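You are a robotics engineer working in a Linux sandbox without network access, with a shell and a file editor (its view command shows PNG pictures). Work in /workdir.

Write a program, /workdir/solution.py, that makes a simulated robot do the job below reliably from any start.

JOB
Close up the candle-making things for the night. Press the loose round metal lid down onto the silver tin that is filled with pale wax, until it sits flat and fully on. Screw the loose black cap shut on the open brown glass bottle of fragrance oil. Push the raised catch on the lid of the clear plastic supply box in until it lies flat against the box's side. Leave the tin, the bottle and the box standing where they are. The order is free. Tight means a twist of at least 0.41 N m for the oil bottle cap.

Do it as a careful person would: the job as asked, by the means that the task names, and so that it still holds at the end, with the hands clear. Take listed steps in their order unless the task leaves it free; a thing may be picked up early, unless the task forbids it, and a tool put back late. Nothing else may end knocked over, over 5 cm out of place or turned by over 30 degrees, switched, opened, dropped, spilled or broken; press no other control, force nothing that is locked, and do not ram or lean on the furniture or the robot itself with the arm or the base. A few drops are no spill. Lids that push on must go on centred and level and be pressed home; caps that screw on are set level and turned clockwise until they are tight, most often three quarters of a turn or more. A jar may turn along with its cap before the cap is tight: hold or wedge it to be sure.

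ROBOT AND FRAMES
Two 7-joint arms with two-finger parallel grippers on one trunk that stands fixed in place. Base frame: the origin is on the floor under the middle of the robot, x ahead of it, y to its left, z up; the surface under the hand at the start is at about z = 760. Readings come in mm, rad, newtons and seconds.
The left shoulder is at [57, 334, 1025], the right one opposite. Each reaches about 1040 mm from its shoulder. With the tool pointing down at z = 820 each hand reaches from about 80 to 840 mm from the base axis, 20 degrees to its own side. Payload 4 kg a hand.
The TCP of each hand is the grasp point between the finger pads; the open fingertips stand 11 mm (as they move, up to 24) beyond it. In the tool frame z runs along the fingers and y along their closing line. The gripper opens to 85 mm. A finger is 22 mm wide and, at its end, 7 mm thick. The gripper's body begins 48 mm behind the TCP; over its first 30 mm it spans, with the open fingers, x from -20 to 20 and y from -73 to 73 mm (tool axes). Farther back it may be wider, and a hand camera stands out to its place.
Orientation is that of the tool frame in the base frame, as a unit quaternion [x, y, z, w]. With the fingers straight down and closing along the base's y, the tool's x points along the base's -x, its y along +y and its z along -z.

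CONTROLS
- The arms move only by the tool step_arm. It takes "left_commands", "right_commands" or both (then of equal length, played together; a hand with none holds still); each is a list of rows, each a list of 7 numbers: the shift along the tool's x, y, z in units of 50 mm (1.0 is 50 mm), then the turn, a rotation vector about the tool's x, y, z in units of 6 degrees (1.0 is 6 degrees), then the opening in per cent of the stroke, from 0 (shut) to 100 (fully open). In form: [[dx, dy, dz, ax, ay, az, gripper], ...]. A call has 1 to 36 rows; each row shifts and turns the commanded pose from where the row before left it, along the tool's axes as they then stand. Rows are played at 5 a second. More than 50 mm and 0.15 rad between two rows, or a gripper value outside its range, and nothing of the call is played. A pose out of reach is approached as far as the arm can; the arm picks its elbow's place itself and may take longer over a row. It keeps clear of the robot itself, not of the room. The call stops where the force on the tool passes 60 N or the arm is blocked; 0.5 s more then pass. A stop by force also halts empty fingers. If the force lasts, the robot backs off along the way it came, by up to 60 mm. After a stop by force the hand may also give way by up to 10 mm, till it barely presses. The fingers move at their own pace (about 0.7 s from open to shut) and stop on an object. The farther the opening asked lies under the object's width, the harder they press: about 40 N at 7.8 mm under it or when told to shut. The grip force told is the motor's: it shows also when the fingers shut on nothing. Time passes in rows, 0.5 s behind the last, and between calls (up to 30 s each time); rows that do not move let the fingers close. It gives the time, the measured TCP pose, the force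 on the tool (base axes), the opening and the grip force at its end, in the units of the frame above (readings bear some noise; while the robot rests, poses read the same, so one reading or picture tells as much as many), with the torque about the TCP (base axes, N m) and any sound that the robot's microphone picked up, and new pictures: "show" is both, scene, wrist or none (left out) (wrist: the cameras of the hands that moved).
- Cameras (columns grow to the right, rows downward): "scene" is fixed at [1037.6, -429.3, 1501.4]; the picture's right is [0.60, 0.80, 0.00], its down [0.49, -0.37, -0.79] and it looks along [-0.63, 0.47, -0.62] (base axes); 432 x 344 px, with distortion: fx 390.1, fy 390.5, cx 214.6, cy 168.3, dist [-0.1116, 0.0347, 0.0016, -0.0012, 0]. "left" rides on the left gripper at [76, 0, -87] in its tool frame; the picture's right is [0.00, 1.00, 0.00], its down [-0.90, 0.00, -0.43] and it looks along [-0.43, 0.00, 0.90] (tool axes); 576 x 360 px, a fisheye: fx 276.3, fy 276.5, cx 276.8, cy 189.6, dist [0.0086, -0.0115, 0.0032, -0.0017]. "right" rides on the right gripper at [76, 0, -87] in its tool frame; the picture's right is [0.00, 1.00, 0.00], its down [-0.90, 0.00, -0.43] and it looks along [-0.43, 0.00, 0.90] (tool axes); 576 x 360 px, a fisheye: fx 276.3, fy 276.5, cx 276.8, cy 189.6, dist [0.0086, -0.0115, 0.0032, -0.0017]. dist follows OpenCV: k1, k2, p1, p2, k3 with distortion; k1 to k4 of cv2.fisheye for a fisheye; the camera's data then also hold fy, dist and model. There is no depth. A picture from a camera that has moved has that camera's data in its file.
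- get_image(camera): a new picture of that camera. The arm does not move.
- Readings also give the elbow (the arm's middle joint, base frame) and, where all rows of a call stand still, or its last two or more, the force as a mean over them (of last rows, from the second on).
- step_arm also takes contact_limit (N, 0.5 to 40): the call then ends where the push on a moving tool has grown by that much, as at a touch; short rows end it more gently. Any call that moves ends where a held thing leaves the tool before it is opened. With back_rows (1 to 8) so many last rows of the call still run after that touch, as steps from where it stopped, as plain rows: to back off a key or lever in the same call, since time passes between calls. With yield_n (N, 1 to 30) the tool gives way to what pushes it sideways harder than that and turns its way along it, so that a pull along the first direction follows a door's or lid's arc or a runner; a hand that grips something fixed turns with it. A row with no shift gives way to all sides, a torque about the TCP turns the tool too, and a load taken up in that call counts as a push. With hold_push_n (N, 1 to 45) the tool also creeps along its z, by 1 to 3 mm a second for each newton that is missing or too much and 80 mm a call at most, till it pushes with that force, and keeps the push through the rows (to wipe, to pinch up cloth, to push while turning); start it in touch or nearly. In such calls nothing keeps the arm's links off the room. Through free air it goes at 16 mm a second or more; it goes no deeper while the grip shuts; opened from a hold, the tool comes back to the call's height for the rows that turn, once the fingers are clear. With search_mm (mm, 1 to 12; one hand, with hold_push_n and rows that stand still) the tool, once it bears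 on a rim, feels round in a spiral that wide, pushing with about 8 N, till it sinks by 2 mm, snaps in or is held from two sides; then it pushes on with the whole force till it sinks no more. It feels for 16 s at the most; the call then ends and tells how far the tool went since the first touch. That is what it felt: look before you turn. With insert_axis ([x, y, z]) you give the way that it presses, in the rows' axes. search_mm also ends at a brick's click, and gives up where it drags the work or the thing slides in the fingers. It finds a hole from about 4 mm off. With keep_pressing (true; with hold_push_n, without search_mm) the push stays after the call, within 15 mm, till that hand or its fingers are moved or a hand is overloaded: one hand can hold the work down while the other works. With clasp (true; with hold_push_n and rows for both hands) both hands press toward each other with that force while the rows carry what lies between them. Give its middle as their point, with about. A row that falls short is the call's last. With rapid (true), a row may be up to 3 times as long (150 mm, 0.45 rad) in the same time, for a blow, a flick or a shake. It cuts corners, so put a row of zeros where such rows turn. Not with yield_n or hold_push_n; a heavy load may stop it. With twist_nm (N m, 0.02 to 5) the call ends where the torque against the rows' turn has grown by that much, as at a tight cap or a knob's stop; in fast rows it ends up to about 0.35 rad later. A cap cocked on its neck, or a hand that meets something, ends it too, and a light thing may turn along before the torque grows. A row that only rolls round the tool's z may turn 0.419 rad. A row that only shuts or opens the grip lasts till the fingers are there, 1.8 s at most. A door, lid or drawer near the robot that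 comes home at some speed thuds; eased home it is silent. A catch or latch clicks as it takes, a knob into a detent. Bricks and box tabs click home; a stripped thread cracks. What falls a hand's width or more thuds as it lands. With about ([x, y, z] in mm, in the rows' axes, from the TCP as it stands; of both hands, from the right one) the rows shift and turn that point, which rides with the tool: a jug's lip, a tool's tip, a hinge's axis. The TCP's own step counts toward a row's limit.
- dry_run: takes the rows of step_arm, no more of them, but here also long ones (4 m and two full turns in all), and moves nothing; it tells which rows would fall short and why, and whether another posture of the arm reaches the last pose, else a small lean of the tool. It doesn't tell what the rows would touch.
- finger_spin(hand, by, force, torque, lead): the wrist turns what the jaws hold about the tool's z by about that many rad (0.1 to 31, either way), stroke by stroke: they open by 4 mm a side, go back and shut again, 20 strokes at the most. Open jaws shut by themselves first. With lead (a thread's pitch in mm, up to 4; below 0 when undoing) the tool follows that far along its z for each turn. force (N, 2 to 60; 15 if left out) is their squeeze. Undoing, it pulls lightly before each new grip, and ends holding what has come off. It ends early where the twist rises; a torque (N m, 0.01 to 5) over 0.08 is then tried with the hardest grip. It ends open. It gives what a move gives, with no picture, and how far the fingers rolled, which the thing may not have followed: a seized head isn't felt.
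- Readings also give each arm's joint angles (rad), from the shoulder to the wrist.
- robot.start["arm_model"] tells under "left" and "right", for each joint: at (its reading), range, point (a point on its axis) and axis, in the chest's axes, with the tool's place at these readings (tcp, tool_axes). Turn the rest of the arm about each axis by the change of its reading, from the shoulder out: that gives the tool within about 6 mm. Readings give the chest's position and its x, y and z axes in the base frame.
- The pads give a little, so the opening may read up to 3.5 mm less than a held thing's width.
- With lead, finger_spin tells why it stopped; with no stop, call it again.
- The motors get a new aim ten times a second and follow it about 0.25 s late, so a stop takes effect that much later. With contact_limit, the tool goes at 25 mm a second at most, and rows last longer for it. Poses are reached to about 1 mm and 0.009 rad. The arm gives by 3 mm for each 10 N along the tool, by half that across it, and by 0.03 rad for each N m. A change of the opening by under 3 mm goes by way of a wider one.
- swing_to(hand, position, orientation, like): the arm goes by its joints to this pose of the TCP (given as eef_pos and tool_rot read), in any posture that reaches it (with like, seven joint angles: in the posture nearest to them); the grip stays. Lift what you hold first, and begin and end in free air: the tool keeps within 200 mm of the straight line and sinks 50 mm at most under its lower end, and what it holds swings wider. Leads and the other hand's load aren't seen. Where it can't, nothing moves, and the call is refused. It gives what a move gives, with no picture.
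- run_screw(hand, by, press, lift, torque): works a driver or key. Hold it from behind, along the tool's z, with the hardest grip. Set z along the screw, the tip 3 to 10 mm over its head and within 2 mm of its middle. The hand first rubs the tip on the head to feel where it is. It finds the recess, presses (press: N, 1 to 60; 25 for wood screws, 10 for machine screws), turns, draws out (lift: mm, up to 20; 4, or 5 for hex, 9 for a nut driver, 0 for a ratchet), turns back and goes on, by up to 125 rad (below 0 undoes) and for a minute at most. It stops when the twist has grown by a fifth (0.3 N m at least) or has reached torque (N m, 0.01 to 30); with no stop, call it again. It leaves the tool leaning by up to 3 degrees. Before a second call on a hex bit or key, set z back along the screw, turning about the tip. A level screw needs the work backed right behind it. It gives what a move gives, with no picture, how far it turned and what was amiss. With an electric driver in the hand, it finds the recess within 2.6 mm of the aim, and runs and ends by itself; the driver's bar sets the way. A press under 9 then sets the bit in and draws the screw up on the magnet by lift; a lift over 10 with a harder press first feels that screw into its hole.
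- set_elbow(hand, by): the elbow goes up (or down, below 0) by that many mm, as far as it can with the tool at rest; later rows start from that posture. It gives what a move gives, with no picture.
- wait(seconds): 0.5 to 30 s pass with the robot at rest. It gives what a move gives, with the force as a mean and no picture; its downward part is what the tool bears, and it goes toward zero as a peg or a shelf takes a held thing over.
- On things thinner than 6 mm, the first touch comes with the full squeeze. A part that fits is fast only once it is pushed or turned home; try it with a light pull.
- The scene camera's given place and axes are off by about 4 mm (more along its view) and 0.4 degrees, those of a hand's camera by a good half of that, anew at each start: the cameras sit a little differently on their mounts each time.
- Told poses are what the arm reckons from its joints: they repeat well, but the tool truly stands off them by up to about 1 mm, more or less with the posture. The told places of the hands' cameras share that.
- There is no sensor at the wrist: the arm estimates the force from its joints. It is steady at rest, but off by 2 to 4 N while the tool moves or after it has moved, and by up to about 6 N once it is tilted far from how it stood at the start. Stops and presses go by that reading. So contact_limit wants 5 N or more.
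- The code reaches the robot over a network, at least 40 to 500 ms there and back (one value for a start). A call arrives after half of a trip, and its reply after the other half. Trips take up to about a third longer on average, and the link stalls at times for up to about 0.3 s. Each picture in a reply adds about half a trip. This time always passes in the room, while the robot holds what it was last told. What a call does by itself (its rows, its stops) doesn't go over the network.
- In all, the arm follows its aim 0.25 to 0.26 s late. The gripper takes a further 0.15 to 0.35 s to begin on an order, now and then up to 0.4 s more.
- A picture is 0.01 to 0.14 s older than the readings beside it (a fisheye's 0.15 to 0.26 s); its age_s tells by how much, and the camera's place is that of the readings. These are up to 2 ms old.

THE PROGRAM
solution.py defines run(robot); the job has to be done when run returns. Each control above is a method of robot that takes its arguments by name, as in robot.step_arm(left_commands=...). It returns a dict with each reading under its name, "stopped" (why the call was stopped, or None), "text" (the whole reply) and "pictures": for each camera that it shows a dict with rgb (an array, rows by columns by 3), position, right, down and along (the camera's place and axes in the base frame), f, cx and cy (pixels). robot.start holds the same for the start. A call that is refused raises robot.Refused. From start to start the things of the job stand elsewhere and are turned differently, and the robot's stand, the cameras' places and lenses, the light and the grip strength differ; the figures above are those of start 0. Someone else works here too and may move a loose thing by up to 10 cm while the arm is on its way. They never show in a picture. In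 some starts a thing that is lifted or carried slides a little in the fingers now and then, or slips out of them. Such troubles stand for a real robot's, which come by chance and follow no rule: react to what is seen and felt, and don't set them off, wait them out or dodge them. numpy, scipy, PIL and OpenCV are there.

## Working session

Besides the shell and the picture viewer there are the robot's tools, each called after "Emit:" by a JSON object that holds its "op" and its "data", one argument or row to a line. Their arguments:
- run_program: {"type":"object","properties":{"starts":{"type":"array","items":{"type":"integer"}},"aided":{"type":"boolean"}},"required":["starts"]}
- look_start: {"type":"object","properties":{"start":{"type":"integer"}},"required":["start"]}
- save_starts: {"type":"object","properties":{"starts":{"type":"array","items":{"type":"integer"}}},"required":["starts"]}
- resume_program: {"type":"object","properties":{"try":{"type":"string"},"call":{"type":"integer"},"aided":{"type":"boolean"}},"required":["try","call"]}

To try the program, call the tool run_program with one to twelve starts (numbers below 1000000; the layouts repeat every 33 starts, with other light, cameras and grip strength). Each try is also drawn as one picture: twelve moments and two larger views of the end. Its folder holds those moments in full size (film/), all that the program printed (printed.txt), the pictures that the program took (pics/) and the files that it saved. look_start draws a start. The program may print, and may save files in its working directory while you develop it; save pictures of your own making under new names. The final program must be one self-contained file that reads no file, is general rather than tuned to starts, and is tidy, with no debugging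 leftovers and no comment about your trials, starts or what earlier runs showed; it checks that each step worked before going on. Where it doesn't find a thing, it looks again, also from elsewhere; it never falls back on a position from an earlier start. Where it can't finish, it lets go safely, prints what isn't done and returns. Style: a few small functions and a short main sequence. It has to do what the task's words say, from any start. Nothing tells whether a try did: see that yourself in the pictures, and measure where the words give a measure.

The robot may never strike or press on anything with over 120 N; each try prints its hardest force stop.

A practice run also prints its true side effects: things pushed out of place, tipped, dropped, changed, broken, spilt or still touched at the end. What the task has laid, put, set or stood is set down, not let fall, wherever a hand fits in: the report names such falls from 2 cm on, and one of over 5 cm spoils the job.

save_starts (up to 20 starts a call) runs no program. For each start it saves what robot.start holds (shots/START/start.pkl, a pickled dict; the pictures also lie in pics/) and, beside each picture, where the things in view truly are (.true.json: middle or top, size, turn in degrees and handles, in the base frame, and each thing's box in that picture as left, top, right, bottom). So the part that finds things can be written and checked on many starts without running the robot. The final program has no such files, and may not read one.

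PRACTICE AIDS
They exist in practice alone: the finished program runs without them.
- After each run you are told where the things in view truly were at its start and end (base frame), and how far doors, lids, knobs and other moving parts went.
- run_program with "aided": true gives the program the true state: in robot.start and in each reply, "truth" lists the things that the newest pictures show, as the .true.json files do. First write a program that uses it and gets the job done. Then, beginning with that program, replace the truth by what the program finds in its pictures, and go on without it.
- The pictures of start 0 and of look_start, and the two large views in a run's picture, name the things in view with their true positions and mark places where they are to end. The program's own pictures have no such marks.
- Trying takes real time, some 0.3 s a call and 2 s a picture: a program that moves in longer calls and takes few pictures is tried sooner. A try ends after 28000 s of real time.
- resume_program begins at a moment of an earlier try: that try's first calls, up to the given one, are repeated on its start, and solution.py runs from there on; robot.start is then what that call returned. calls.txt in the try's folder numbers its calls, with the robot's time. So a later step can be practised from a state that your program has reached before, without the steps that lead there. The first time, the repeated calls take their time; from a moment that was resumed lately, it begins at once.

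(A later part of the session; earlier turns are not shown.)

View /workdir/dev/v.png

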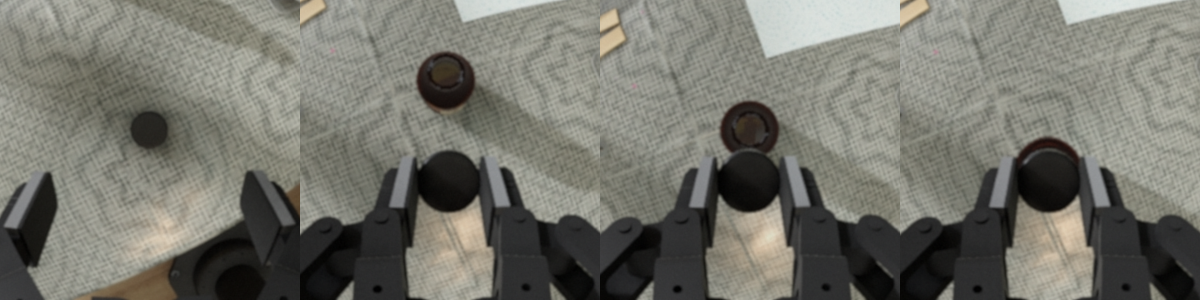

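```bash
cd /workdir; ls dev runs | head -150; cat dev/build.sh; wc -l dev/*.py
```

```text
dev:
a_head.py
b_motion.py
build.sh
c_truth.py
c_vision.py
cal.pkl
d_tasks.py
data.py
dbg1.py
dbg2.py
e1.py
e10.py
e2.py
e3.py
e4.py
e5.py
e6.py
e7.py
e8.py
e9.py
final_v1.py
final_v2.py
fl.sh
geo.py
h1.py
k1.py
lib.py
ll.sh
mc.py
mc2.py
mont.py
mont2.py
mv.py
p2.py
p3.py
pk.py
plan_test.py
scene0.png
scene1.png
scene2.png
sets.py
show.py
sm.sh
t.py
t2.py
t3.py
track.py
tw.py
v.png
v1.py
v2.png
v2.py
v3.py
vt.py
wax.py
wr.png
x1.py
x10.py
x11.py
x12.py
x13.py
x14.py
x15.py
x16.py
x2.py
x3.py
x4.py
x5.py
x6.py
x7.py
x8.py
x9.py
x_common.py
z_debug.py

runs:
002_start1
004_start3
005_start3
006_start7
007_start7
008_start7
009_start7
010_start11
011_start0
012_start0
012_start1
013_start1
014_start10
014_start11
014_start12
014_start13
014_start2
014_start3
014_start4
014_start5
014_start6
014_start7
014_start8
014_start9
015_start5
016_start5
017_start5
018_start5
019_start5
020_start0
020_start3
021_start3
022_start3
023_start3
024_start3
025_start3
026_start3
027_start3
028_start10
028_start11
028_start13
028_start14
028_start16
028_start3
028_start32
028_start4
028_start5
028_start6
028_start7
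028_start8
029_start3
030_start3
031_start3
032_start16
033_start7
034_start3
035_start0
035_start1
035_start12
035_start14
035_start15
035_start16
035_start17
035_start18
035_start2
035_start3
035_start7
035_start9
036_start16
036_start17
036_start3
036_start4
037_start0
#!/bin/bash
# usage: build.sh truth | debug | final
cd /workdir/dev
case $1 in
 truth) cat a_head.py b_motion.py c_truth.py d_tasks.py z_debug.py > ../solution.py;;
 debug) cat a_head.py b_motion.py c_vision.py d_tasks.py z_debug.py > ../solution.py;;
 final) cat a_head.py b_motion.py c_vision.py d_tasks.py | grep -v '#D$' > ../solution.py;;
esac
python3 -m py_compile ../solution.py && wc -l ../solution.py
    64 dev/a_head.py
   273 dev/b_motion.py
    30 dev/c_truth.py
   279 dev/c_vision.py
   606 dev/d_tasks.py
    18 dev/data.py
    14 dev/dbg1.py
    11 dev/dbg2.py
    21 dev/e1.py
     9 dev/e10.py
    33 dev/e2.py
    28 dev/e3.py
    29 dev/e4.py
    21 dev/e5.py
    17 dev/e6.py
    15 dev/e7.py
    29 dev/e8.py
    14 dev/e9.py
  1177 dev/final_v1.py
  1178 dev/final_v2.py
     6 dev/geo.py
    25 dev/h1.py
     9 dev/k1.py
    76 dev/lib.py
    29 dev/mc.py
    11 dev/mc2.py
    22 dev/mont.py
    10 dev/mont2.py
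    19 dev/mv.py
    16 dev/p2.py
    14 dev/p3.py
    21 dev/pk.py
    23 dev/plan_test.py
     9 dev/sets.py
    15 dev/show.py
     6 dev/t.py
    15 dev/t2.py
    25 dev/t3.py
    15 dev/track.py
    17 dev/tw.py
    33 dev/v1.py
    44 dev/v2.py
    35 dev/v3.py
     4 dev/vt.py
    31 dev/wax.py
     8 dev/x1.py
    14 dev/x10.py
    23 dev/x11.py
    16 dev/x12.py
     8 dev/x13.py
    26 dev/x14.py
    28 dev/x15.py
    14 dev/x16.py
    24 dev/x2.py
    14 dev/x3.py
    17 dev/x4.py
    17 dev/x5.py
    26 dev/x6.py
    19 dev/x7.py
    15 dev/x8.py
    14 dev/x9.py
     9 dev/x_common.py
    59 dev/z_debug.py
  4747 total
```

```bash
cd /workdir; cat dev/d_tasks.py
```

```text
# ---------------------------------------------------------------- setting a cover on its vessel

def need(places, thing):
    if thing not in places:
        raise Trouble(f"the {thing.name} was not found")
    return places[thing]


def jaw_for(cover):
    return min(OPEN, 2 * cover.radius + 20)


def grasp_plan(arm, cover, thing, places, lean):
    """The cost and heading for holding the cover where it lies, or on and short of its vessel."""
    turn, tilt = (15, 12) if cover == LID else (0, 0)

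    def poses(heading):
        foot = at(places[thing], TABLE)
        grasps = [(foot, heading + turn, lean), (foot, heading - turn, lean)]
        if thing != cover:
            rim = foot + thing.height * UP
            grasps = [(rim + 10 * UP - 25 * level(heading), heading, lean),
                      (rim - 8 * UP, heading + turn, lean - tilt),
                      (rim - 8 * UP, heading - turn, lean + tilt)]
        return [grasp_pose(foot, 2 * cover.radius, *angles) for foot, *angles in grasps]

    around = obstacles(places, but=(cover, thing))
    return best_heading(arm, places[thing], poses, jaw_for(cover), around)


def choose_carrier(arms, cover, vessel, places):
    options = [(max(grasp_plan(arm, cover, thing, places, lean)[0] for thing in (cover, vessel))
                + np.interp(lean, [20, 38, 44], [0, 3.6, 20]), arm, lean)
               for arm in arms for lean in (20, 26, 32, 38, 44)]
    return cheapest(options, cover)


def home_in(arm, cover, thing, places, lean):
    """Look at the cover or its vessel from close above; an empty hand seeks one that is gone."""
    short = 0.0 if thing == cover else cover.radius - 3 + (3 * (lean - 20) if arm.load else 0)
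    for _ in range(4):
        before = need(places, thing)
        heading, = cheapest([grasp_plan(arm, cover, thing, places, lean)], thing)
        TAG[0] = 'inspect ' + NAMES[thing] + (' held' if thing != cover else '')  #D
        picture = arm.look_down(before, heading, lean, short)
        foot = fit_round(picture, thing, at(before, TABLE), (14, 14, 0))
        if foot is None and arm.load:
            break
        if foot is None:
            del places[thing]
            places.update(survey(arm, thing))
            continue
        places[thing] = at(foot, 0.0)
        if np.linalg.norm(places[thing] - before) < 8:
            return heading, picture
    raise Trouble(f"the {thing.name} is not where it seemed to be")


def stands_at(arm, vessel, place, heading, within=6.0):
    """Look, from just short of it, whether the tin or the bottle is still at its place."""
    TAG[0] = 'near ' + NAMES[vessel]  #D
    foot, arc = at(place, TABLE), heading + np.arange(-75, 76)
    seen = fit_round(arm.look(), vessel, foot, (within + 3, within + 3, 0), arc)
    return seen is not None and np.linalg.norm(seen - foot) < within


def descend(arm, pose, thing):
    """Come down with care to just above a pose."""
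    if arm.feel(pose[0] + 3 * UP - arm.pos, 8.0, 5.0):
        raise Trouble(f"the fingers met something on the way down to the {thing.name}")


def facing(arm, thing, foot, heading, lean):
    """The nearest heading at which the pads lie flat on two of the thing's twelve facets."""
    turns, widths = np.array([-10, 0, 10]), []
    for turn in turns:
        arm.move(*grasp_pose(foot, 2 * thing.radius, heading + turn, lean), within=1.0)
        widths.append(arm.grip(2 * thing.radius - 6))
        arm.grip(jaw_for(thing))
        if widths[-1] < 2 * thing.radius - 4:
            raise Trouble(f"the fingers missed the {thing.name}")
    found = heading + np.angle(-np.dot(widths, np.exp(12j * np.radians(turns))), deg=True) / 12
    y0 = TRUTH[NAMES[thing]]['yaw'] if TRUTH else 0  #D
    LOG(f'facing {thing.name} {widths} {heading:.0f} -> {found:.1f}', arm)  #D
    if TRUTH: dlog('   facing: was', ((y0 - found) % 30 - 15).round(1), 'is', ((TRUTH[NAMES[thing]]['yaw'] - found) % 30 - 15).round(1))  #D
    return found


def tin_facing(arm, places, lean):
    for _ in range(3):
        heading, _ = home_in(arm, LID, TIN, places, lean)
        foot = at(places[TIN], TABLE + TIN.height - 22)
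        pos, rot = grasp_pose(foot, 2 * TIN.radius, heading, lean)
        arm.go_over((pos, rot))
        descend(arm, (pos + 22 * UP, rot), TIN)
        if stands_at(arm, TIN, foot, heading):
            descend(arm, (pos, rot), TIN)
            return facing(arm, TIN, foot, heading, lean)
    raise Trouble("the tin is not where it seemed to be")


def pick_up(arm, cover, places, lean, heading=None):
    """Grip the cover where it lies; with no heading given, as suits the arm and the facets."""
    chosen = heading is not None
    if not chosen:
        heading, _ = home_in(arm, cover, cover, places, lean)
    foot = at(places[cover], TABLE)
    pose = grasp_pose(foot, 2 * cover.radius, heading, lean)
    arm.grip(jaw_for(cover))
    arm.go_over(pose)
    descend(arm, pose, cover)
    if cover == LID and not chosen:
        pose = grasp_pose(foot, 2 * LID.radius, facing(arm, LID, foot, heading, lean), lean)
    arm.move(*pose, within=1.0)
    if abs(arm.grip(SQUEEZE[cover]) - 2 * cover.radius) > 3.5 or not arm.holds:
        raise Trouble(f"the fingers missed the {cover.name}")
    LOG(f'gripped {arm.read("opening")}', arm, None, True)  #D
    arm.load, arm.origins[cover] = cover, (arm.pos, arm.rot)


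def check_held(arm, cover, slid=0.0):
    across = abs(arm.read("opening") - 2 * cover.radius) < 4
    if not (arm.holds and across and -5 < slid < MOST_SLIDE[cover]):
        dlog('slid', slid)  #D
        raise Trouble(f"the {cover.name} has slipped in the fingers")


class Aim(namedtuple("Aim", "rim grip slid heading lean")):
    """A vessel's rim, the held cover's foot (tool frame) and its slide, the hand's attitude."""

    def pose(self, ahead, above, tilt=0.0, aside=0.0):
        """The pose that holds the cover's foot so far from the middle of the rim."""
        rot = attitude(self.heading, self.lean + tilt)
        foot = self.rim + turned(np.array([[ahead, aside, above]]), self.heading)[0]
        return foot - rot.apply(self.grip), rot

    def height(self, arm):
        """How far the cover's foot is above the rim."""
        return (arm.pos + arm.rot.apply(self.grip) - self.rim)[2]


def line_up(arm, cover, vessel, places, lean, facet=None):
    """See the held cover and its vessel in one picture, and bring it to just short of the rim."""
    for _ in range(3):
        heading, picture = home_in(arm, cover, vessel, places, lean)
        check_held(arm, cover)
        expected = arm.pos - grasp_pose(np.zeros(3), 2 * cover.radius, heading, lean)[0]
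        foot = held_foot(picture, cover, expected, heading)
        if facet is not None:
            heading += (facet - heading + 15) % 30 - 15
        aim = Aim(at(places[vessel], TABLE + vessel.height), arm.rot.inv().apply(foot - arm.pos),
                  (expected - foot)[2], heading, lean)
        check_held(arm, cover, aim.slid)
        arm.go_over(aim.pose(-25, 16))
        arm.move(*aim.pose(-25, 16), step=15.0)
        if stands_at(arm, vessel, aim.rim, heading):
            return aim
    raise Trouble(f"the {vessel.name} is not where it seemed to be")


def lower_cap(arm, aim):
    """Bring the cap down level on the bottle's neck; tell whether it sinks over it."""
    arm.move(*aim.pose(0, 12), step=15.0, within=1.0)
    touched = arm.feel(-30 * UP, 7.0, 1.5)
    LOG(f'sunk {-aim.height(arm):.1f} {touched}', arm)  #D
    return touched and -14 < aim.height(arm) < -3


def tin_comes_along(arm, aim):
    """Lift the lid a little and look; if it holds the tin, set both down again."""
    for ahead in (0, -25):
        arm.move(*aim.pose(ahead, 16), step=5.0)
    if stands_at(arm, TIN, aim.rim + 3 * level(aim.heading), aim.heading, 11.0):
        return False
    arm.move(*aim.pose(0, 16), step=5.0)
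    LOG('tin came along', arm)  #D
    return arm.feel(-30 * UP, 10.0, 2.0)


def hook_lid(arm, aim, side):
    """Hook the tilted lid's edge over the tin's rim, draw the tin into it and fold the lid down.

    Tell whether it sinks over the rim.
    """
    arm.move(*aim.pose(0, 14, aside=12), step=15.0, within=1.0)
    arm.feel(-22 * UP, 7.0, 1.5)
    check_held(arm, LID, aim.slid + aim.height(arm))
    rim = aim.height(arm)  #D
    aim = aim._replace(rim=aim.rim + aim.height(arm) * UP)
    hook = [(-9, 3, 0), (-9, 3, 12), (3, 3, 12), (4, -2, 2)]
    arm.glide([aim.pose(0, 3, aside=12)]
              + [aim.pose(side * ahead, above, side * tilt) for ahead, above, tilt in hook], 15.0)
    aim = aim._replace(rim=aim.rim + 4 * side * level(aim.heading))
    for tilt, force in ((2, 5.0), (-6, 10.0)):
        arm.glide([aim.pose(0, aim.height(arm), tilt * side)], 15.0)
        arm.feel(-(7 + aim.height(arm)) * UP, force, 1.0)
        LOG(f'hook {side} tilt {tilt} rim {rim:.1f} slid {aim.slid:.1f} sunk {-aim.height(arm):.1f}', arm)  #D
        if aim.height(arm) < -5.5:
            return True
        if aim.height(arm) > -1.5:
            break
    return tin_comes_along(arm, aim)


def push_over(looker, places, way=180.0):
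    """If the cap stands on its edge, topple it with the shut fingers, best that way."""
    TAG[0] = 'standing'  #D
    picture = looker.look_down(need(places, CAP), looker.bearing(places[CAP]), 20)
    place = cap_on_edge(picture, places[CAP])
    if place is None or fit_round(picture, CAP, at(places[CAP], TABLE), (14, 14, 0)) is not None:
        return
    around, options = obstacles(places, but=(CAP,)), []
    for arm, turn, sense in product((looker, looker.partner), (0, -90), (0, 180)):
        push, bearing = level(place[2] + sense), arm.bearing(place)
        rot = attitude(bearing + (place[2] - bearing) % 90 + turn, 18)
        pose = tip_pose(at(place, TABLE + 19) - 24 * push, rot, 0)
        cost = pose_cost(arm, pose, 0.0, around) - 30 * push @ level(way)
        options.append((cost, arm, pose, push))
    arm, pose, push = cheapest(options, CAP)
    arm.partner.park()
    arm.grip(0.0)
    arm.go_over(pose)
    descend(arm, pose, CAP)
    arm.feel(40 * push, 8.0, 3.0)
    LOG('pushed over', arm)  #D
    arm.park()
    places[CAP] = at(place, 0.0) + 18 * push


def flip_poses(cover, place, heading, way):
    """The poses that take the lying cover, roll it that way round and set it down on its edge."""
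    middle = at(place, TABLE + cover.height / 2)
    pos, rot = grasp_pose(at(place, TABLE), 2 * cover.radius, heading, FLIP_LEAN)
    roll = Rotation.from_rotvec(np.pi * attitude(heading, FLIP[cover] / 2).apply(UP))
    return [(pos, rot), (pos, rot * Rotation.from_euler("z", 90 * way, degrees=True)),
            (middle + roll.apply(pos - middle) + (cover.radius - 6) * UP, roll * rot)]


def choose_flip(arms, cover, places):
    around, options = obstacles(places, but=(cover,)), []
    for arm, turn, way in product(arms, range(-80, 81, 8), (1, -1)):
        heading = arm.bearing(places[cover]) + turn
        poses = flip_poses(cover, places[cover], heading, way)
        options.append((max(pose_cost(arm, pose, jaw_for(cover), around) for pose in poses[::2]),
                        arm, heading, poses))
    for cost, arm, heading, poses in sorted(options, key=lambda option: option[0]):
        path = [(pos + rise * UP, rot) for pos, rot in poses for rise in (100, 0, 100)]
        if cost < np.inf and arm.reaches(path):
            return arm, heading, poses
    raise Trouble(f"no clear way to turn the {cover.name} over")


def turn_over(carrier, cover, places, lean):
    """Turn the lying cover over. The lid topples from its edge by itself; the cap is pushed."""
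    home_in(carrier, cover, cover, places, lean)
    carrier.park()
    arm, heading, (_, halfway, give) = choose_flip((carrier, carrier.partner), cover, places)
    dlog('turn over', cover.name, arm.side, heading)  #D
    pick_up(arm, cover, places, FLIP_LEAN, heading)
    try:
        arm.go_over(halfway)
        arm.go_over(give)
        arm.feel(give[0] - 4 * UP - arm.pos, 7.0, 3.0)
        LOG(f'given {arm.read("joint angles")} {arm.pos - give[0]}', arm)  #D
        arm.let_go()
    finally:
        arm.go_over(halfway)
    arm.park()
    if cover == CAP:
        push_over(arm, places, heading + 180)


def put_lid_on(arms, places):
    """Put the lid on the tin, facet on facet. One that does not sink is turned over."""
    arm, lean = choose_carrier(arms, LID, TIN, places)
    dlog('tin lid by', arm.side, lean)  #D
    for side in (1, -1):
        facet = tin_facing(arm, places, lean)
        pick_up(arm, LID, places, lean)
        if hook_lid(arm, line_up(arm, LID, TIN, places, lean, facet), side):
            return arm.let_go()
        arm.lay_down()
    turn_over(arm, LID, places, lean)
    raise Trouble("the lid seemed to be upside down and has been turned over")


def put_cap_on(arms, places):
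    """Put the cap on the bottle's neck. One that does not sink is turned over."""
    arm, lean = choose_carrier(arms, CAP, BOTTLE, places)
    dlog('bottle cap by', arm.side, lean)  #D
    push_over(arm, places)
    pick_up(arm, CAP, places, lean)
    for _ in range(2):
        if lower_cap(arm, line_up(arm, CAP, BOTTLE, places, lean)):
            return arm.let_go()
    arm.lay_down()
    turn_over(arm, CAP, places, lean)
    raise Trouble("the cap seemed to be upside down and has been turned over")


# ---------------------------------------------------------------- the tin

def choose_presser(arms, places):
    top, around, options = at(places[TIN], TABLE + TIN.height), obstacles(places, but=(TIN,)), []
    for arm, lean in product(arms, (8, 14, 20, 26, 32)):
        cost, heading = press_plan(arm, top, lean, around)
        options.append((cost + lean / 4, arm, heading, lean))
    return cheapest(options, TIN)


def take_lid_off(arms, places, foot, downhill):
    """Grip a tilted lid across its slope, clear of the tin, and take it back to the table."""
    around, options = obstacles(places, but=(TIN,)), []
    for arm, turn, lean in product(arms, np.r_[-30:31:10, 150:211:10], (20, 32)):
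        pose = grasp_pose(foot, 2 * LID.radius, downhill + turn, lean)
        if LID in arm.origins:
            cost = pose_cost(arm, pose, OPEN, around) + 30 * abs(level(turn)[1])
            options.append((cost, arm, pose))
    arm, pose = cheapest(options, LID)
    arm.partner.park()
    arm.let_go()
    arm.go_over(pose)
    descend(arm, pose, LID)
    arm.move(*pose)
    arm.grip(2 * TIN.radius + 1)
    LOG(f'take off {downhill:.0f} {heading_of(pose[1].apply(UP)):.0f} w {arm.read("opening")}', arm)  #D
    arm.load = LID
    arm.lay_down()
    raise Trouble("the lid lay tilted at the tin")


def free_leaning_lid(arm, places, heading):
    TAG[0] = 'leaning'  #D
    picture = arm.look_down(places[TIN], heading, 20)
    foot = fit_round(picture, TIN, at(places[TIN], TABLE), (10, 10, 0))
    side = leaning_side(picture, places[TIN] if foot is None else foot)
    if side is not None:
        middle = at(places[TIN], TABLE + 27) + 37 * level(side)
        take_lid_off((arm, arm.partner), places, middle, side)


def feel_heights(arm, pose, spots, force):
    """Push down at these offsets from a pose; give how far above it each push is met."""
    heights = []
    for spot in spots:
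        arm.shift((pose[0][2] + 22 - arm.pos[2]) * UP)
        arm.move(pose[0] + spot + 22 * UP, pose[1])
        arm.feel(-48 * UP, force, 3.0)
        heights.append(arm.pos[2] - pose[0][2])
    LOG(f'heights {force} {np.round(heights, 1)}', arm, None, force != 15)  #D
    return np.array(heights)


def press_lid(arm, places, foot, heading, lean):
    """Press the lid home in one go, then all round. One that stands too high is taken off."""
    pos, rot = tip_pose(at(foot, TABLE + TIN.height + 3), attitude(heading, lean), -1)
    sides = level(heading + np.array([180, 90, 270, 0]))
    arm.grip(0.0)
    arm.go_over((pos, rot))
    arm.move(pos + 22 * UP, rot)
    arm.feel(pos + 4 * UP - arm.pos, 7.0, 2.0)
    dlog('precheck', round(arm.pos[2] - pos[2], 1))  #D
    if arm.pos[2] < pos[2] + 5.5:
        arm.feel(-45 * UP, 28.0, 3.0)
        dlog('pressed', round(arm.pos[2] - pos[2], 1), arm.reply.get('heard'))  #D
    if arm.pos[2] < pos[2] - 3:
        raise Trouble("the lid is not on the tin")
    spread, force = (19, 15.0) if arm.pos[2] < pos[2] + 4 else (15, 7.0)
    heights = feel_heights(arm, (pos, rot), spread * sides, force)
    if heights.max() > 6:
        take_lid_off((arm, arm.partner), places, at(foot, TABLE + TIN.height - 2),
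                     heading_of(-heights @ sides))
    if np.abs(heights).max() > 3 or np.ptp(heights) > 1.5:
        raise Trouble("the lid does not sit flat and fully on")
    return f"all round it stands {heights.min():.1f} to {heights.max():.1f} mm over its seat"


def close_tin(arms):
    places = survey(arms[0], LID)
    need(places, TIN)
    loose = LID in places
    if loose:
        put_lid_on(arms, places)
        del places[LID]
    arm, heading, lean = choose_presser(arms, places)
    arm.partner.park()
    if not loose:
        free_leaning_lid(arm, places, heading)
    TAG[0] = 'inspect tin lid on'  #D
    picture = arm.look_down(places[TIN], heading, 20)
    foot = fit_round(picture, LID, at(places[TIN], TABLE + TIN.height - 8), (16, 16, 0))
    if foot is None or (not loose and shows_wax(picture, foot)):
        raise Trouble("the lid is not on the tin")
    return press_lid(arm, places, foot, heading, lean)


# ---------------------------------------------------------------- the bottle

def hold_pose(place, heading, back=0.0):
    """The nearly level hand whose fingertips take the bottle just under its shoulder."""
    rot = attitude(heading, 80)
    return at(place, TABLE + 45) - rot.apply([0, 0, 13.0 + back]), rot


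def turn_pose(place, heading, lean):
    return grasp_pose(at(place, TABLE + BOTTLE.height - 10), 2 * CAP.radius, heading, lean)


@lru_cache(None)
def clash(apart, lean):
    """How crowded the turning hand is by the holding one, with their headings so far apart."""
    holder = spatial.cKDTree(hand_points(hold_pose((0, 0), 0.0), 2 * BOTTLE.radius))
    return crowding(turn_pose((0, 0), apart, lean), 44.0, holder) if 15 <= apart <= 180 else np.inf


def choose_holder(arms, places):
    """The holding arm and its heading; the other's first heading, lean and turn for each stroke."""
    place, around, options = places[BOTTLE], obstacles(places, but=(BOTTLE,)), []
    for holder in arms:
        holds, turns = (5 * round(arm.bearing(place) / 5) + np.arange(-75, 76, 5)
                        for arm in (holder, holder.partner))
        hold_costs = [max(pose_cost(holder, hold_pose(place, heading, back), 62.0, around)
                          for back in (0, 40)) for heading in holds]
        hold_costs += np.maximum(0, np.abs(holds) - 50) / 2    # keep out from behind the bottle
        for lean in (8, 16, 24, 32, 40):
            turn_costs = [pose_cost(holder.partner, turn_pose(place, heading, lean), 44.0, around)
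                          for heading in turns]
            for (hold, hold_cost), sweep in product(zip(holds, hold_costs), (45, 30, 20)):
                clashes = [clash(apart, lean) for apart in holder.outward * (turns - hold)]
                costs = np.add(turn_costs, clashes)
                strokes = sliding_window_view(costs, 1 + sweep // 5).max(axis=1)
                options.append((hold_cost + strokes.min() + lean / 5 + 300 / sweep, holder, hold,
                                turns[strokes.argmin()] + sweep, lean, sweep))
    dlog('holder cost', round(min(o[0] for o in options), 1))  #D
    return cheapest(options, BOTTLE)


def hold_bottle(holder, place, heading):
    pos, rot = hold_pose(place, heading, 40)
    holder.grip(62.0)
    holder.swing((at(pos - 60 * level(heading), 1000.0), rot), LEVEL_POSTURE)
    holder.go_over((pos, rot))
    TAG[0] = 'inspect fragrance oil bottle side'  #D
    if not bottle_ahead(holder.look(), place, heading):
        raise Trouble("the bottle has been moved")
    if (holder.feel(pos - holder.pos, 10.0, 5.0)
            or holder.feel(hold_pose(place, heading)[0] - holder.pos, 10.0, 5.0)):
        raise Trouble("the holding hand met something")
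    holder.move(*hold_pose(place, heading), within=1.0)
    if abs(holder.grip(0.0) - 2 * BOTTLE.radius) > 4:
        raise Trouble("the fingers missed the bottle")


def turn_about(arm, place, angle):
    """Turn the hand about the upright axis through a place; give the twist that both hands feel."""
    axis, count = at(place, 0.0), int(np.ceil(abs(angle) / 5.0))
    turns = [Rotation.from_euler("z", angle * k / count, degrees=True) for k in range(1, count + 1)]
    if arm.follow([(axis + turn.apply(arm.pos - axis), turn * arm.rot) for turn in turns]):
        raise Trouble(f"the turning hand was stopped: {arm.reply['stopped']}")
    return (arm.read("torque")[2] - arm.reply[f"{arm.partner.side}_torque"][2]) / 2


def stroke(turner, place, left, readings):
    """Turn the gripped cap on, slowly once it resists; give the twist if it has become tight.

    The twist is taken against the earlier readings, which begin with six of the empty hand.
    """
    twists = [0.0]
    while left > 0:
        step = min(left, 5 if max(twists[-2:]) > 0.18 else 10)
        left -= step
        readings.append(turn_about(turner, place, -step))
        twists = np.array(readings) - np.median(readings[:max(6, len(readings) - 10)])
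        for count, enough in ((3, 0.58), (8, 0.5)):
            if twists[-count:].mean() > enough:
                return twists[-count:].mean()
    return None


def screw_tight(turner, place, heading, lean, sweep):
    pose = turn_pose(place, heading, lean)
    turner.grip(44.0)
    turner.go_over(pose, SAFE + 80)
    if turner.feel(pose[0] - turner.pos, 8.0, 4.0):
        raise Trouble("the fingers met something on the way down to the cap")
    readings = [turn_about(turner, place, -sweep / 6) for _ in range(6)]
    dlog('idle', np.round(readings, 2))  #D
    for _ in range(720 // sweep):
        turn_about(turner, place, sweep)
        turner.move(*pose, within=1.0)
        if abs(turner.grip(0.0) - 2 * CAP.radius) > 3:
            raise Trouble("the fingers missed the cap")
        n, w, f = len(readings), turner.read('opening'), turner.read('grasp_force')  #D
        turner.shift(-6 * UP)
        twist = stroke(turner, place, sweep, readings)
        LOG(f'stroke w {w} f {f} z {turner.pos[2]-pose[0][2]:.1f} F {turner.read("ft_force").round()} {np.round(readings[n:]-np.median(readings[:max(6, len(readings) - 10)]),2).tolist()}', turner, None, quiet=not twist)  #D
        turner.shift(6 * UP)
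        turner.grip(44.0)
        if twist:
            return f"it resists with {twist:.2f} N m"
    raise Trouble("the cap did not get tight")


def close_bottle(arms):
    places = survey(arms[0], CAP)
    need(places, BOTTLE)
    if CAP in places:
        put_cap_on(arms, places)
        del places[CAP]
    holder, hold_heading, turn_heading, lean, sweep = choose_holder(arms, places)
    dlog('hold by', holder.side, hold_heading, turn_heading, lean, sweep)  #D
    turner = holder.partner
    holder.park()
    TAG[0] = 'inspect fragrance oil bottle on'  #D
    picture = turner.look_down(places[BOTTLE], turner.bearing(places[BOTTLE]), max(20, lean))
    place = fit_round(picture, BOTTLE, at(places[BOTTLE], TABLE), (10, 10, 0))
    if place is None:
        raise Trouble("the bottle is not where it seemed to be")
    turner.park()
    hold_bottle(holder, place, hold_heading)
    return screw_tight(turner, place, turn_heading, lean, sweep)


# ---------------------------------------------------------------- the box

def steadying_pose(holder, places, push):
    """Where the shut fingers bear on the box's lid, clear of the hand that pushes."""
    inward, leftward = level(places[BOX][2] + np.array([0, 90]))
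    spot = at(places[BOX], TABLE + BOX.height) + 75 * inward + 60 * holder.outward * leftward
    pusher = [hand_points((push[0] + rise * UP, push[1]), 0.0) for rise in (0, 30, 60)]
    around, options = obstacles(places, but=(BOX,), also=pusher), []
    for lean in (20, 30, 40, 50, 58):
        cost, heading = press_plan(holder, spot, lean, around)
        options.append((cost + lean / 10, heading, lean))
    dlog('box held', holder.side, np.round(min(options), 1))  #D
    return tip_pose(spot, attitude(*cheapest(options, BOX)), -1)


def push_catch(pusher, places):
    """With the box held down by the other hand, fold the tab down and push it in."""
    holder, heading = pusher.partner, places[BOX][2]
    hinge, inward = at(places[BOX], TABLE + HINGE_HEIGHT), level(heading)
    push = tip_pose(hinge - 12 * inward - 11 * UP, attitude(heading, 12), +1)
    press = steadying_pose(holder, places, push)
    for arm, pose in ((pusher, push), (holder, press)):
        arm.grip(0.0)
        arm.go_over(pose)
    if not holder.feel(press[0] - 12 * UP - holder.pos, 7.0, 3.0):
        raise Trouble("there is no box under the steadying hand")
    LOG(f'box top {holder.pos[2]-press[0][2]:.1f}', holder, None, True)  #D
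    holder.shift(-14 * UP, 4.0)
    pusher.feel(push[0] - pusher.pos, 10.0)
    LOG('down', pusher, push[0], True)  #D
    pusher.feel(14 * inward, 8.0, 2.0)
    LOG('pushed', pusher, push[0], True)  #D
    pusher.shift(-15 * inward)
    holder.park()
    pusher.let_go()


def close_box(arms):
    places = survey(arms[0])
    need(places, BOX)
    pusher = min(arms, key=lambda arm: np.linalg.norm((places[BOX] - arm.shoulder)[:2]))
    for pushes in range(3):
        TAG[0] = 'inspect supply box catch' + (' after' if pushes else '')  #D
        picture = pusher.look_down(places[BOX], places[BOX][2], 20)
        places[BOX] = fit_box(picture, places[BOX])
        if pushes and not catch_stands_out(picture, places[BOX]):
            return "it lies flat"
        push_catch(pusher, places)
    raise Trouble("the catch does not lie flat")


# ---------------------------------------------------------------- main sequence

def clear_hands(arms):
    """Lay down what is carried, let go of all else and draw back, the upper hand first."""
    for arm in sorted(arms, key=lambda arm: arm.lies_level):
        for step in (arm.lay_down, arm.park, arm.park):
            try:
                step()
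            except (Trouble, arm.robot.Refused) as trouble:
                print(f"Trouble with clearing the {arm.side} hand: {trouble}")


def run(robot):
    arms = [Arm(robot, "left"), Arm(robot, "right")]
    for arm, partner in zip(arms, arms[::-1]):
        arm.partner = partner
        arm.swing(arm.lookout(*PARKED), UPRIGHT_POSTURE)
    jobs = {"pressing the lid on the tin": close_tin,
            "screwing the cap on the bottle": close_bottle,
            "pushing in the box's catch": close_box}
    for _ in range(10):
        for name, job in list(jobs.items()):
            try:
                print(f"Done with {name}: {job(arms)}")
                del jobs[name]
            except (Trouble, robot.Refused) as trouble:
                print(f"Trouble with {name}: {trouble}")
            clear_hands(arms)
    for name in jobs:
        print(f"Not done: {name}")
```

```bash
cd /workdir; cat dev/a_head.py dev/b_motion.py
```

```text
"""Close up the candle-making things: lid on the tin, cap on the bottle, catch in."""
from collections import namedtuple
from functools import lru_cache
from itertools import product

import cv2
import numpy as np
from numpy.lib.stride_tricks import sliding_window_view
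from scipy import ndimage, signal, spatial
from scipy.spatial.transform import Rotation

# Lengths are in mm, angles in degrees, forces in N and twists in N m.
# A thing's place is (x, y, heading); that of the box is at the hinge of its catch.
# Rings are the (radius, height) of the circles that can form a round thing's outline.
Round = namedtuple("Round", "name radius height rings")
LID = Round("tin lid", 35.5, 12.0, ((34.0, 1.0), (33.5, 9.0)))
TIN = Round("tin", 32.0, 44.0, ((32.0, 1.0), (32.0, 44.0)))
CAP = Round("bottle cap", 15.0, 12.0, ((14.5, 0.5), (14.3, 11.5)))
BOTTLE = Round("oil bottle", 20.0, 80.0, ((19.6, 1.0), (19.6, 52.0), (12.0, 80.0)))
BOX = namedtuple("Box", "name length depth height")("supply box", 200.0, 130.0, 75.0)
HINGE_HEIGHT = 52.0

# Edges as (start, end, normal toward the paler side), mirrored in y. Those of the box are
# measured from the hinge, x into the box; those of the open fingers' pads in the tool frame.
BOX_EDGES = [((-3, 20, 0), (-3, 34, 0), (1, 0, 0)), ((-2, 35, 0), (1, 35, 0), (0, -1, 0)),
             ((1.5, 38, 0), (1.5, 80, 0), (1, 0, 0)), ((5, 0, 0), (5, 80, 0), (-1, 0, 0)),
             ((-16, 18.5, 0), (-5, 18.5, 0), (0, -1, 0)),
             ((-17.5, 0, 0), (-17.5, 17, 0), (1, 0, 0))]
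PAD_EDGES = [((-10.4, 42.5, -24), (-10.4, 42.5, 7), (-1, 0, 0)),
             ((11.6, 42.5, -24), (11.6, 42.5, 7), (1, 0, 0)),
             ((-7, 42.5, 10.5), (8, 42.5, 10.5), (0, 0, 1.5)),
             ((11.6, 43.5, -27), (11.6, 49.5, -27), (0, 0, 1))]

CELL = 1.5                   # of the map on which things are looked for
MAP = np.moveaxis(np.mgrid[430:1000:CELL, -480:560:CELL, 0:1][..., 0], 0, -1)
SHOULDER = np.array([57.0, 334.0, 1025.0])
IN_REACH = np.hypot(MAP[..., 0] - SHOULDER[0], np.abs(MAP[..., 1]) - SHOULDER[1]) < 890
BOX_HEADINGS = np.arange(-40.0, 41.0, 5.0)
LEAST_EVIDENCE = {TIN: 0.33, BOX: 0.35, BOTTLE: 0.5, LID: 0.45, CAP: 0.66}
LEAST_FIT = {TIN: 0.25, BOX: 0.6, BOTTLE: 0.5, LID: 0.31, CAP: 0.5}

TABLE = 760.0
SAFE = TABLE + 100.0         # fingertips and what they carry travel at this height
UP = np.array([0.0, 0.0, 1.0])
OPEN = 85.0
MOST_SLIDE = {LID: 5.0, CAP: 7.0}  # a cover that has slid farther in the fingers is gripped anew
SQUEEZE = {LID: 0.0, CAP: 26.0}    # the opening asked for to carry it: hard, and gently
FLIP = {LID: 112, CAP: 90}         # how far the hand tips a cover that is to be turned over
FLIP_LEAN = 60
CAMERA = np.array([76.0, 0.0, -87.0])    # this and the next two are in the tool frame
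WRIST = np.array([0.0, 0.0, -309.5])
HAND_BLOCKS = [np.s_[-57:-36:10, -18:19:9, -114:-77:9], np.s_[37:98:10, -18:19:9, -110:-77:8],
               np.s_[37:77:13, -46:47:11.5, -158:-135:11]]
PARKED = (480.0, 320.0)
LOOKOUTS = [[(510.0, 60.0), (640.0, 140.0), PARKED],
            [(430.0, 140.0), (590.0, 30.0), (620.0, 320.0), PARKED]]
UPRIGHT_POSTURE = [0.1, 0.6, -0.4, 1.3, 0.4, 0.8, -0.4]
LEVEL_POSTURE = [0.0, 1.2, -0.5, 1.8, 0.3, -1.2, 0.3]


class Trouble(Exception):
    """A step did not work out; it may be tried again."""


# ---------------------------------------------------------------- geometry

def level(heading):
    angle = np.radians(heading)
    return np.stack([np.cos(angle), np.sin(angle), 0.0 * angle], axis=-1)


def heading_of(vector):
    return np.degrees(np.arctan2(vector[1], vector[0]))


def at(xy, z):
    return np.array([xy[0], xy[1], z], float)


def attitude(heading, lean):
    """Fingers down but leaning toward the heading, closing level, the camera on top."""
    return Rotation.from_euler("ZYX", [heading, -lean, 180.0], degrees=True)


def between(start, end, step, angle):
    """Poses from one to another, at most a step and an angle apart."""
    shift, turn = end[0] - start[0], (start[1].inv() * end[1]).as_rotvec(degrees=True)
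    count = 1 + int(max(np.linalg.norm(shift) / step, np.linalg.norm(turn) / angle))
    return [(start[0] + part * shift, start[1] * Rotation.from_rotvec(part * turn, degrees=True))
            for part in np.arange(1, count + 1) / count]


def finger_length(opening):
    """How far the fingertips stand beyond the TCP."""
    return np.interp(opening, [0, 30, 50, 70, 85], [23.5, 23.2, 20.8, 16.0, 10.5])


def tip_pose(point, rot, corner):
    """The pose that puts the front (+1) or lower (-1) corner of the shut fingers on a point."""
    return point - rot.apply([11.0 * corner, 0.0, finger_length(0)]), rot


def grasp_pose(foot, width, heading, lean):
    """The pose that grips a low disc, the fingers' lower corners just over its foot."""
    rot = attitude(heading, lean)
    ahead, above = np.clip(lean / 5.5, 4.0, 6.5), 1.5 + 11.0 * np.sin(np.radians(lean))
    return foot + ahead * level(heading) + above * UP - rot.apply([0, 0, finger_length(width)]), rot


@lru_cache(None)
def hand_shape(opening):
    """Points on the outside of the fingers, the hand, its cameras and the wrist."""
    tip, half, knuckles = finger_length(opening), opening / 2, 63.0 + 0.12 * opening
    z, half_x, half_y = np.transpose([
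        (-350, 45, 45), (-145, 38, 38), (-98, 38, 42), (-78, 22, knuckles), (-48, 20, knuckles),
        (tip - 40, 14, min(73, half + 33)), (tip - 12, 11, half + 8), (tip, 11, half + 7)])
    ring = level(np.arange(0.0, 360.0, 10.0))
    ring = np.sign(ring) * np.abs(ring) ** 0.6
    sections = [ring * [np.interp(height, z, half_x), np.interp(height, z, half_y), 0] + height * UP
                for height in np.arange(tip, -350, -8)]
    return np.vstack(sections + [np.mgrid[block].reshape(3, -1).T for block in HAND_BLOCKS])


def hand_points(pose, opening):
    return pose[0] + pose[1].apply(hand_shape(opening))


def solid_points(thing, place):
    """Points that fill a thing that stands on the table."""
    if thing == BOX:
        deep, wide, z = np.mgrid[-18:BOX.depth:8, -BOX.length / 2:BOX.length / 2 + 1:8,
                                 BOX.height:0:-8].reshape(3, -1, 1)
        keep = ((deep >= -4) | (np.abs(wide) < 22))[:, 0]
        points = deep * level(place[2]) + wide * level(place[2] + 90) + z * UP
        return at(place, TABLE) + points[keep]
    r, (radii, heights) = thing.radius + 3.0, np.array(thing.rings).T
    points = np.mgrid[-r:r:4, -r:r:4, thing.height + 3:0:-6].reshape(3, -1).T
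    inside = np.hypot(*points.T[:2]) <= np.interp(points[:, 2], heights, radii) + 3.5
    return at(place, TABLE) + points[inside]


def obstacles(places, but=(), also=()):
    clouds = [solid_points(thing, place) for thing, place in places.items() if thing not in but]
    return spatial.cKDTree(np.vstack([np.zeros((1, 3)), *clouds, *also]))


def crowding(pose, opening, around):
    """0 for a hand that is well clear of what is around it, and without bound where it touches."""
    gap = around.query(hand_points(pose, opening), distance_upper_bound=30)[0].min()
    return max(0, 22 - gap) ** 2 / 10 if gap > 4 else np.inf


def pose_cost(arm, pose, opening, around):
    """Small for a pose well within reach, clear of things and facing away from the shoulder."""
    pos, rot = pose
    reach = np.linalg.norm(pos + rot.apply(WRIST) - arm.shoulder)
    if not 330 < reach < 720:
        return np.inf
    askew = rot.apply([0, 1, 0]) @ level(arm.bearing(pos))
    stretch = np.interp(reach, [670, 710, 720], [0, 4, 24])
    return crowding(pose, opening, around) + stretch + 4 * askew ** 2


def best_heading(arm, xy, poses_for, opening, around):
    """The cost and the heading at which the arm takes the poses most easily."""
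    costs = [(max(pose_cost(arm, pose, opening, around) for pose in poses_for(heading)), heading)
             for heading in arm.bearing(xy) + np.arange(-80, 81, 8)]
    return min(costs)


def press_plan(arm, spot, lean, around):
    """The cost and the heading for pressing down on a spot with the shut fingers."""
    return best_heading(arm, spot, lambda heading: [tip_pose(spot, attitude(heading, lean), -1)],
                        0.0, around)


def cheapest(options, thing):
    """Of the tuples (cost, ...), what follows the lowest cost."""
    cost, *choice = min(options, key=lambda option: option[0], default=[np.inf])
    if cost == np.inf:
        raise Trouble(f"no clear way to reach the {thing.name}")
    return choice


# ---------------------------------------------------------------- arms

class Arm:
    """One arm. Every move starts from the measured pose."""

    def __init__(self, robot, side):
        self.robot, self.side, self.reply = robot, side, robot.start
        self.outward = 1 if side == "left" else -1
        self.shoulder = SHOULDER * [1, self.outward, 1]
        self.asked_opening = OPEN
        self.lies_level = False
        self.load = None            # the cover that it carries
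        self.origins = {}           # the poses at which it took the covers off the table
        self.camera_errors = []
        self.partner = None

    def read(self, name):
        return np.array(self.reply[f"{self.side}_{name}"], float)

    @property
    def pos(self):
        return self.read("eef_pos")

    @property
    def rot(self):
        return Rotation.from_quat(self.read("tool_rot"))

    @property
    def holds(self):
        """Whether something keeps the fingers from shutting as far as they were asked to."""
        return self.read("opening") > self.asked_opening + 2

    def bearing(self, xy):
        return heading_of(at(xy, 0.0) - self.shoulder)

    def rows(self, poses):
        rows, pos, rot = [], self.pos, self.rot
        for next_pos, next_rot in poses:
            shift = rot.inv().apply(next_pos - pos) / 50
            turn = (rot.inv() * next_rot).as_rotvec(degrees=True) / 6
            rows.append([*shift.tolist(), *turn.tolist(), 100 * self.asked_opening / OPEN])
            pos, rot = next_pos, next_rot
        return {f"{self.side}_commands": rows}

    def follow(self, poses, **options):
        """Play one row for each pose; tell whether the call was stopped."""
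        for first in range(0, len(poses), 36):
            self.reply = self.robot.step_arm(**self.rows(poses[first:first + 36]), **options)
            if self.reply["stopped"]:
                return True
        return False

    def reaches(self, poses):
        return "fall short" not in self.robot.dry_run(**self.rows(poses))["text"]

    def line(self, pos, rot, step):
        return between((self.pos, self.rot), (pos, rot), step, 7.0)

    def move(self, pos, rot=None, step=30.0, within=2.0):
        """Go through free air to a pose, and correct what is left over."""
        rot = self.rot if rot is None else rot
        for _ in range(4):
            poses = self.line(pos, rot, step)
            if self.follow(poses + poses[-1:]):
                raise Trouble(f"the {self.side} hand was stopped: {self.reply['stopped']}")
            miss = np.linalg.norm(self.pos - pos)
            askew = np.degrees((self.rot.inv() * rot).magnitude())
            if miss < within and askew < 1:
                return
        if miss > 3 or askew > 2:
            raise Trouble(f"the {self.side} hand fell {miss:.0f} mm short")

    def shift(self, vector, step=10.0):
        """Shift the commanded pose; against something, the arm's give turns this into a push."""
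        self.follow(self.line(self.pos + vector, self.rot, step))

    def feel(self, vector, force, step=4.0):
        """Shift until the push has grown by the force; tell whether it did."""
        return self.follow(self.line(self.pos + vector, self.rot, step), contact_limit=force)

    def glide(self, poses, force):
        """Pass slowly through the poses, unless the push grows by the force."""
        legs = zip([(self.pos, self.rot), *poses], poses)
        path = [pose for start, end in legs for pose in between(start, end, 2.0, 2.0)]
        self.follow(path + path[-1:], contact_limit=force)

    def grip(self, opening):
        if opening != self.asked_opening:
            self.asked_opening = opening
            self.follow([(self.pos, self.rot)] * 2)
        return float(self.read("opening"))

    def rise(self):
        """Go straight up until the fingertips are over everything."""
        lowest = hand_points((self.pos, self.rot), self.asked_opening)[:, 2].min()
        if lowest < SAFE - 3:
            self.move(self.pos + (SAFE - lowest) * UP, step=20.0, within=5.0)

    def go_over(self, pose, height=SAFE):
        """Travel over everything to a pose, or to straight above it if it lies lower."""
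        self.rise()
        lowest = hand_points(pose, self.asked_opening)[:, 2].min()
        self.move(pose[0] + max(0.0, height - lowest) * UP, pose[1])

    def swing(self, pose, posture):
        self.reply = self.robot.swing_to(hand=self.side, position=pose[0].tolist(),
                                         orientation=pose[1].as_quat().tolist(), like=posture)
        self.lies_level = posture is LEVEL_POSTURE

    def lookout(self, x, y):
        return np.array([x, y * self.outward, 1030.0]), attitude(0, 32)

    def let_go(self):
        """Open the fingers a little, draw clear and open them fully."""
        if self.read("opening") > 10:
            self.grip(min(OPEN, max(self.asked_opening, self.read("opening") + 20)))
        self.load = None
        if self.lies_level:
            self.move(self.pos - self.rot.apply([0, 0, 40.0]), step=10.0, within=5.0)
        self.rise()
        self.grip(OPEN)

    def lay_down(self):
        """Put what is carried back where it lay on the table."""
        if self.load and self.holds:
            self.go_over(self.origins[self.load])
            self.feel(self.origins[self.load][0] - self.pos, 7.0)
            self.let_go()

    def park(self):
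        """Let go and draw back high up to the arm's own side."""
        pose = self.lookout(*PARKED)
        if np.linalg.norm(self.pos - pose[0]) < 6 and self.asked_opening == OPEN:
            return
        self.let_go()
        self.move(at(self.pos, max(self.pos[2], 1000.0 if self.lies_level else 950.0)), within=5.0)
        if not self.lies_level:
            self.move(*pose, step=45.0, within=5.0)
        self.swing(pose, UPRIGHT_POSTURE)

    def look(self):
        """A picture from the hand, its camera's place put right by the sight of the fingers."""
        picture = dict(self.robot.get_image(camera=self.side)["pictures"][self.side])
        if self.asked_opening == OPEN:
            self.camera_errors.append(camera_error(picture, self.pos, self.rot))
        error = self.rot.apply(np.median(self.camera_errors, axis=0))
        return {**picture, "position": picture["position"] + error}

    def look_down(self, place, heading, lean, short=0.0):
        """A picture from travelling height, straight above a place or so far short of it."""
        rot = attitude(heading, lean)
        self.go_over((at(place, TABLE) - short * level(heading) - rot.apply(CAMERA), rot))
        return self.look()
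```

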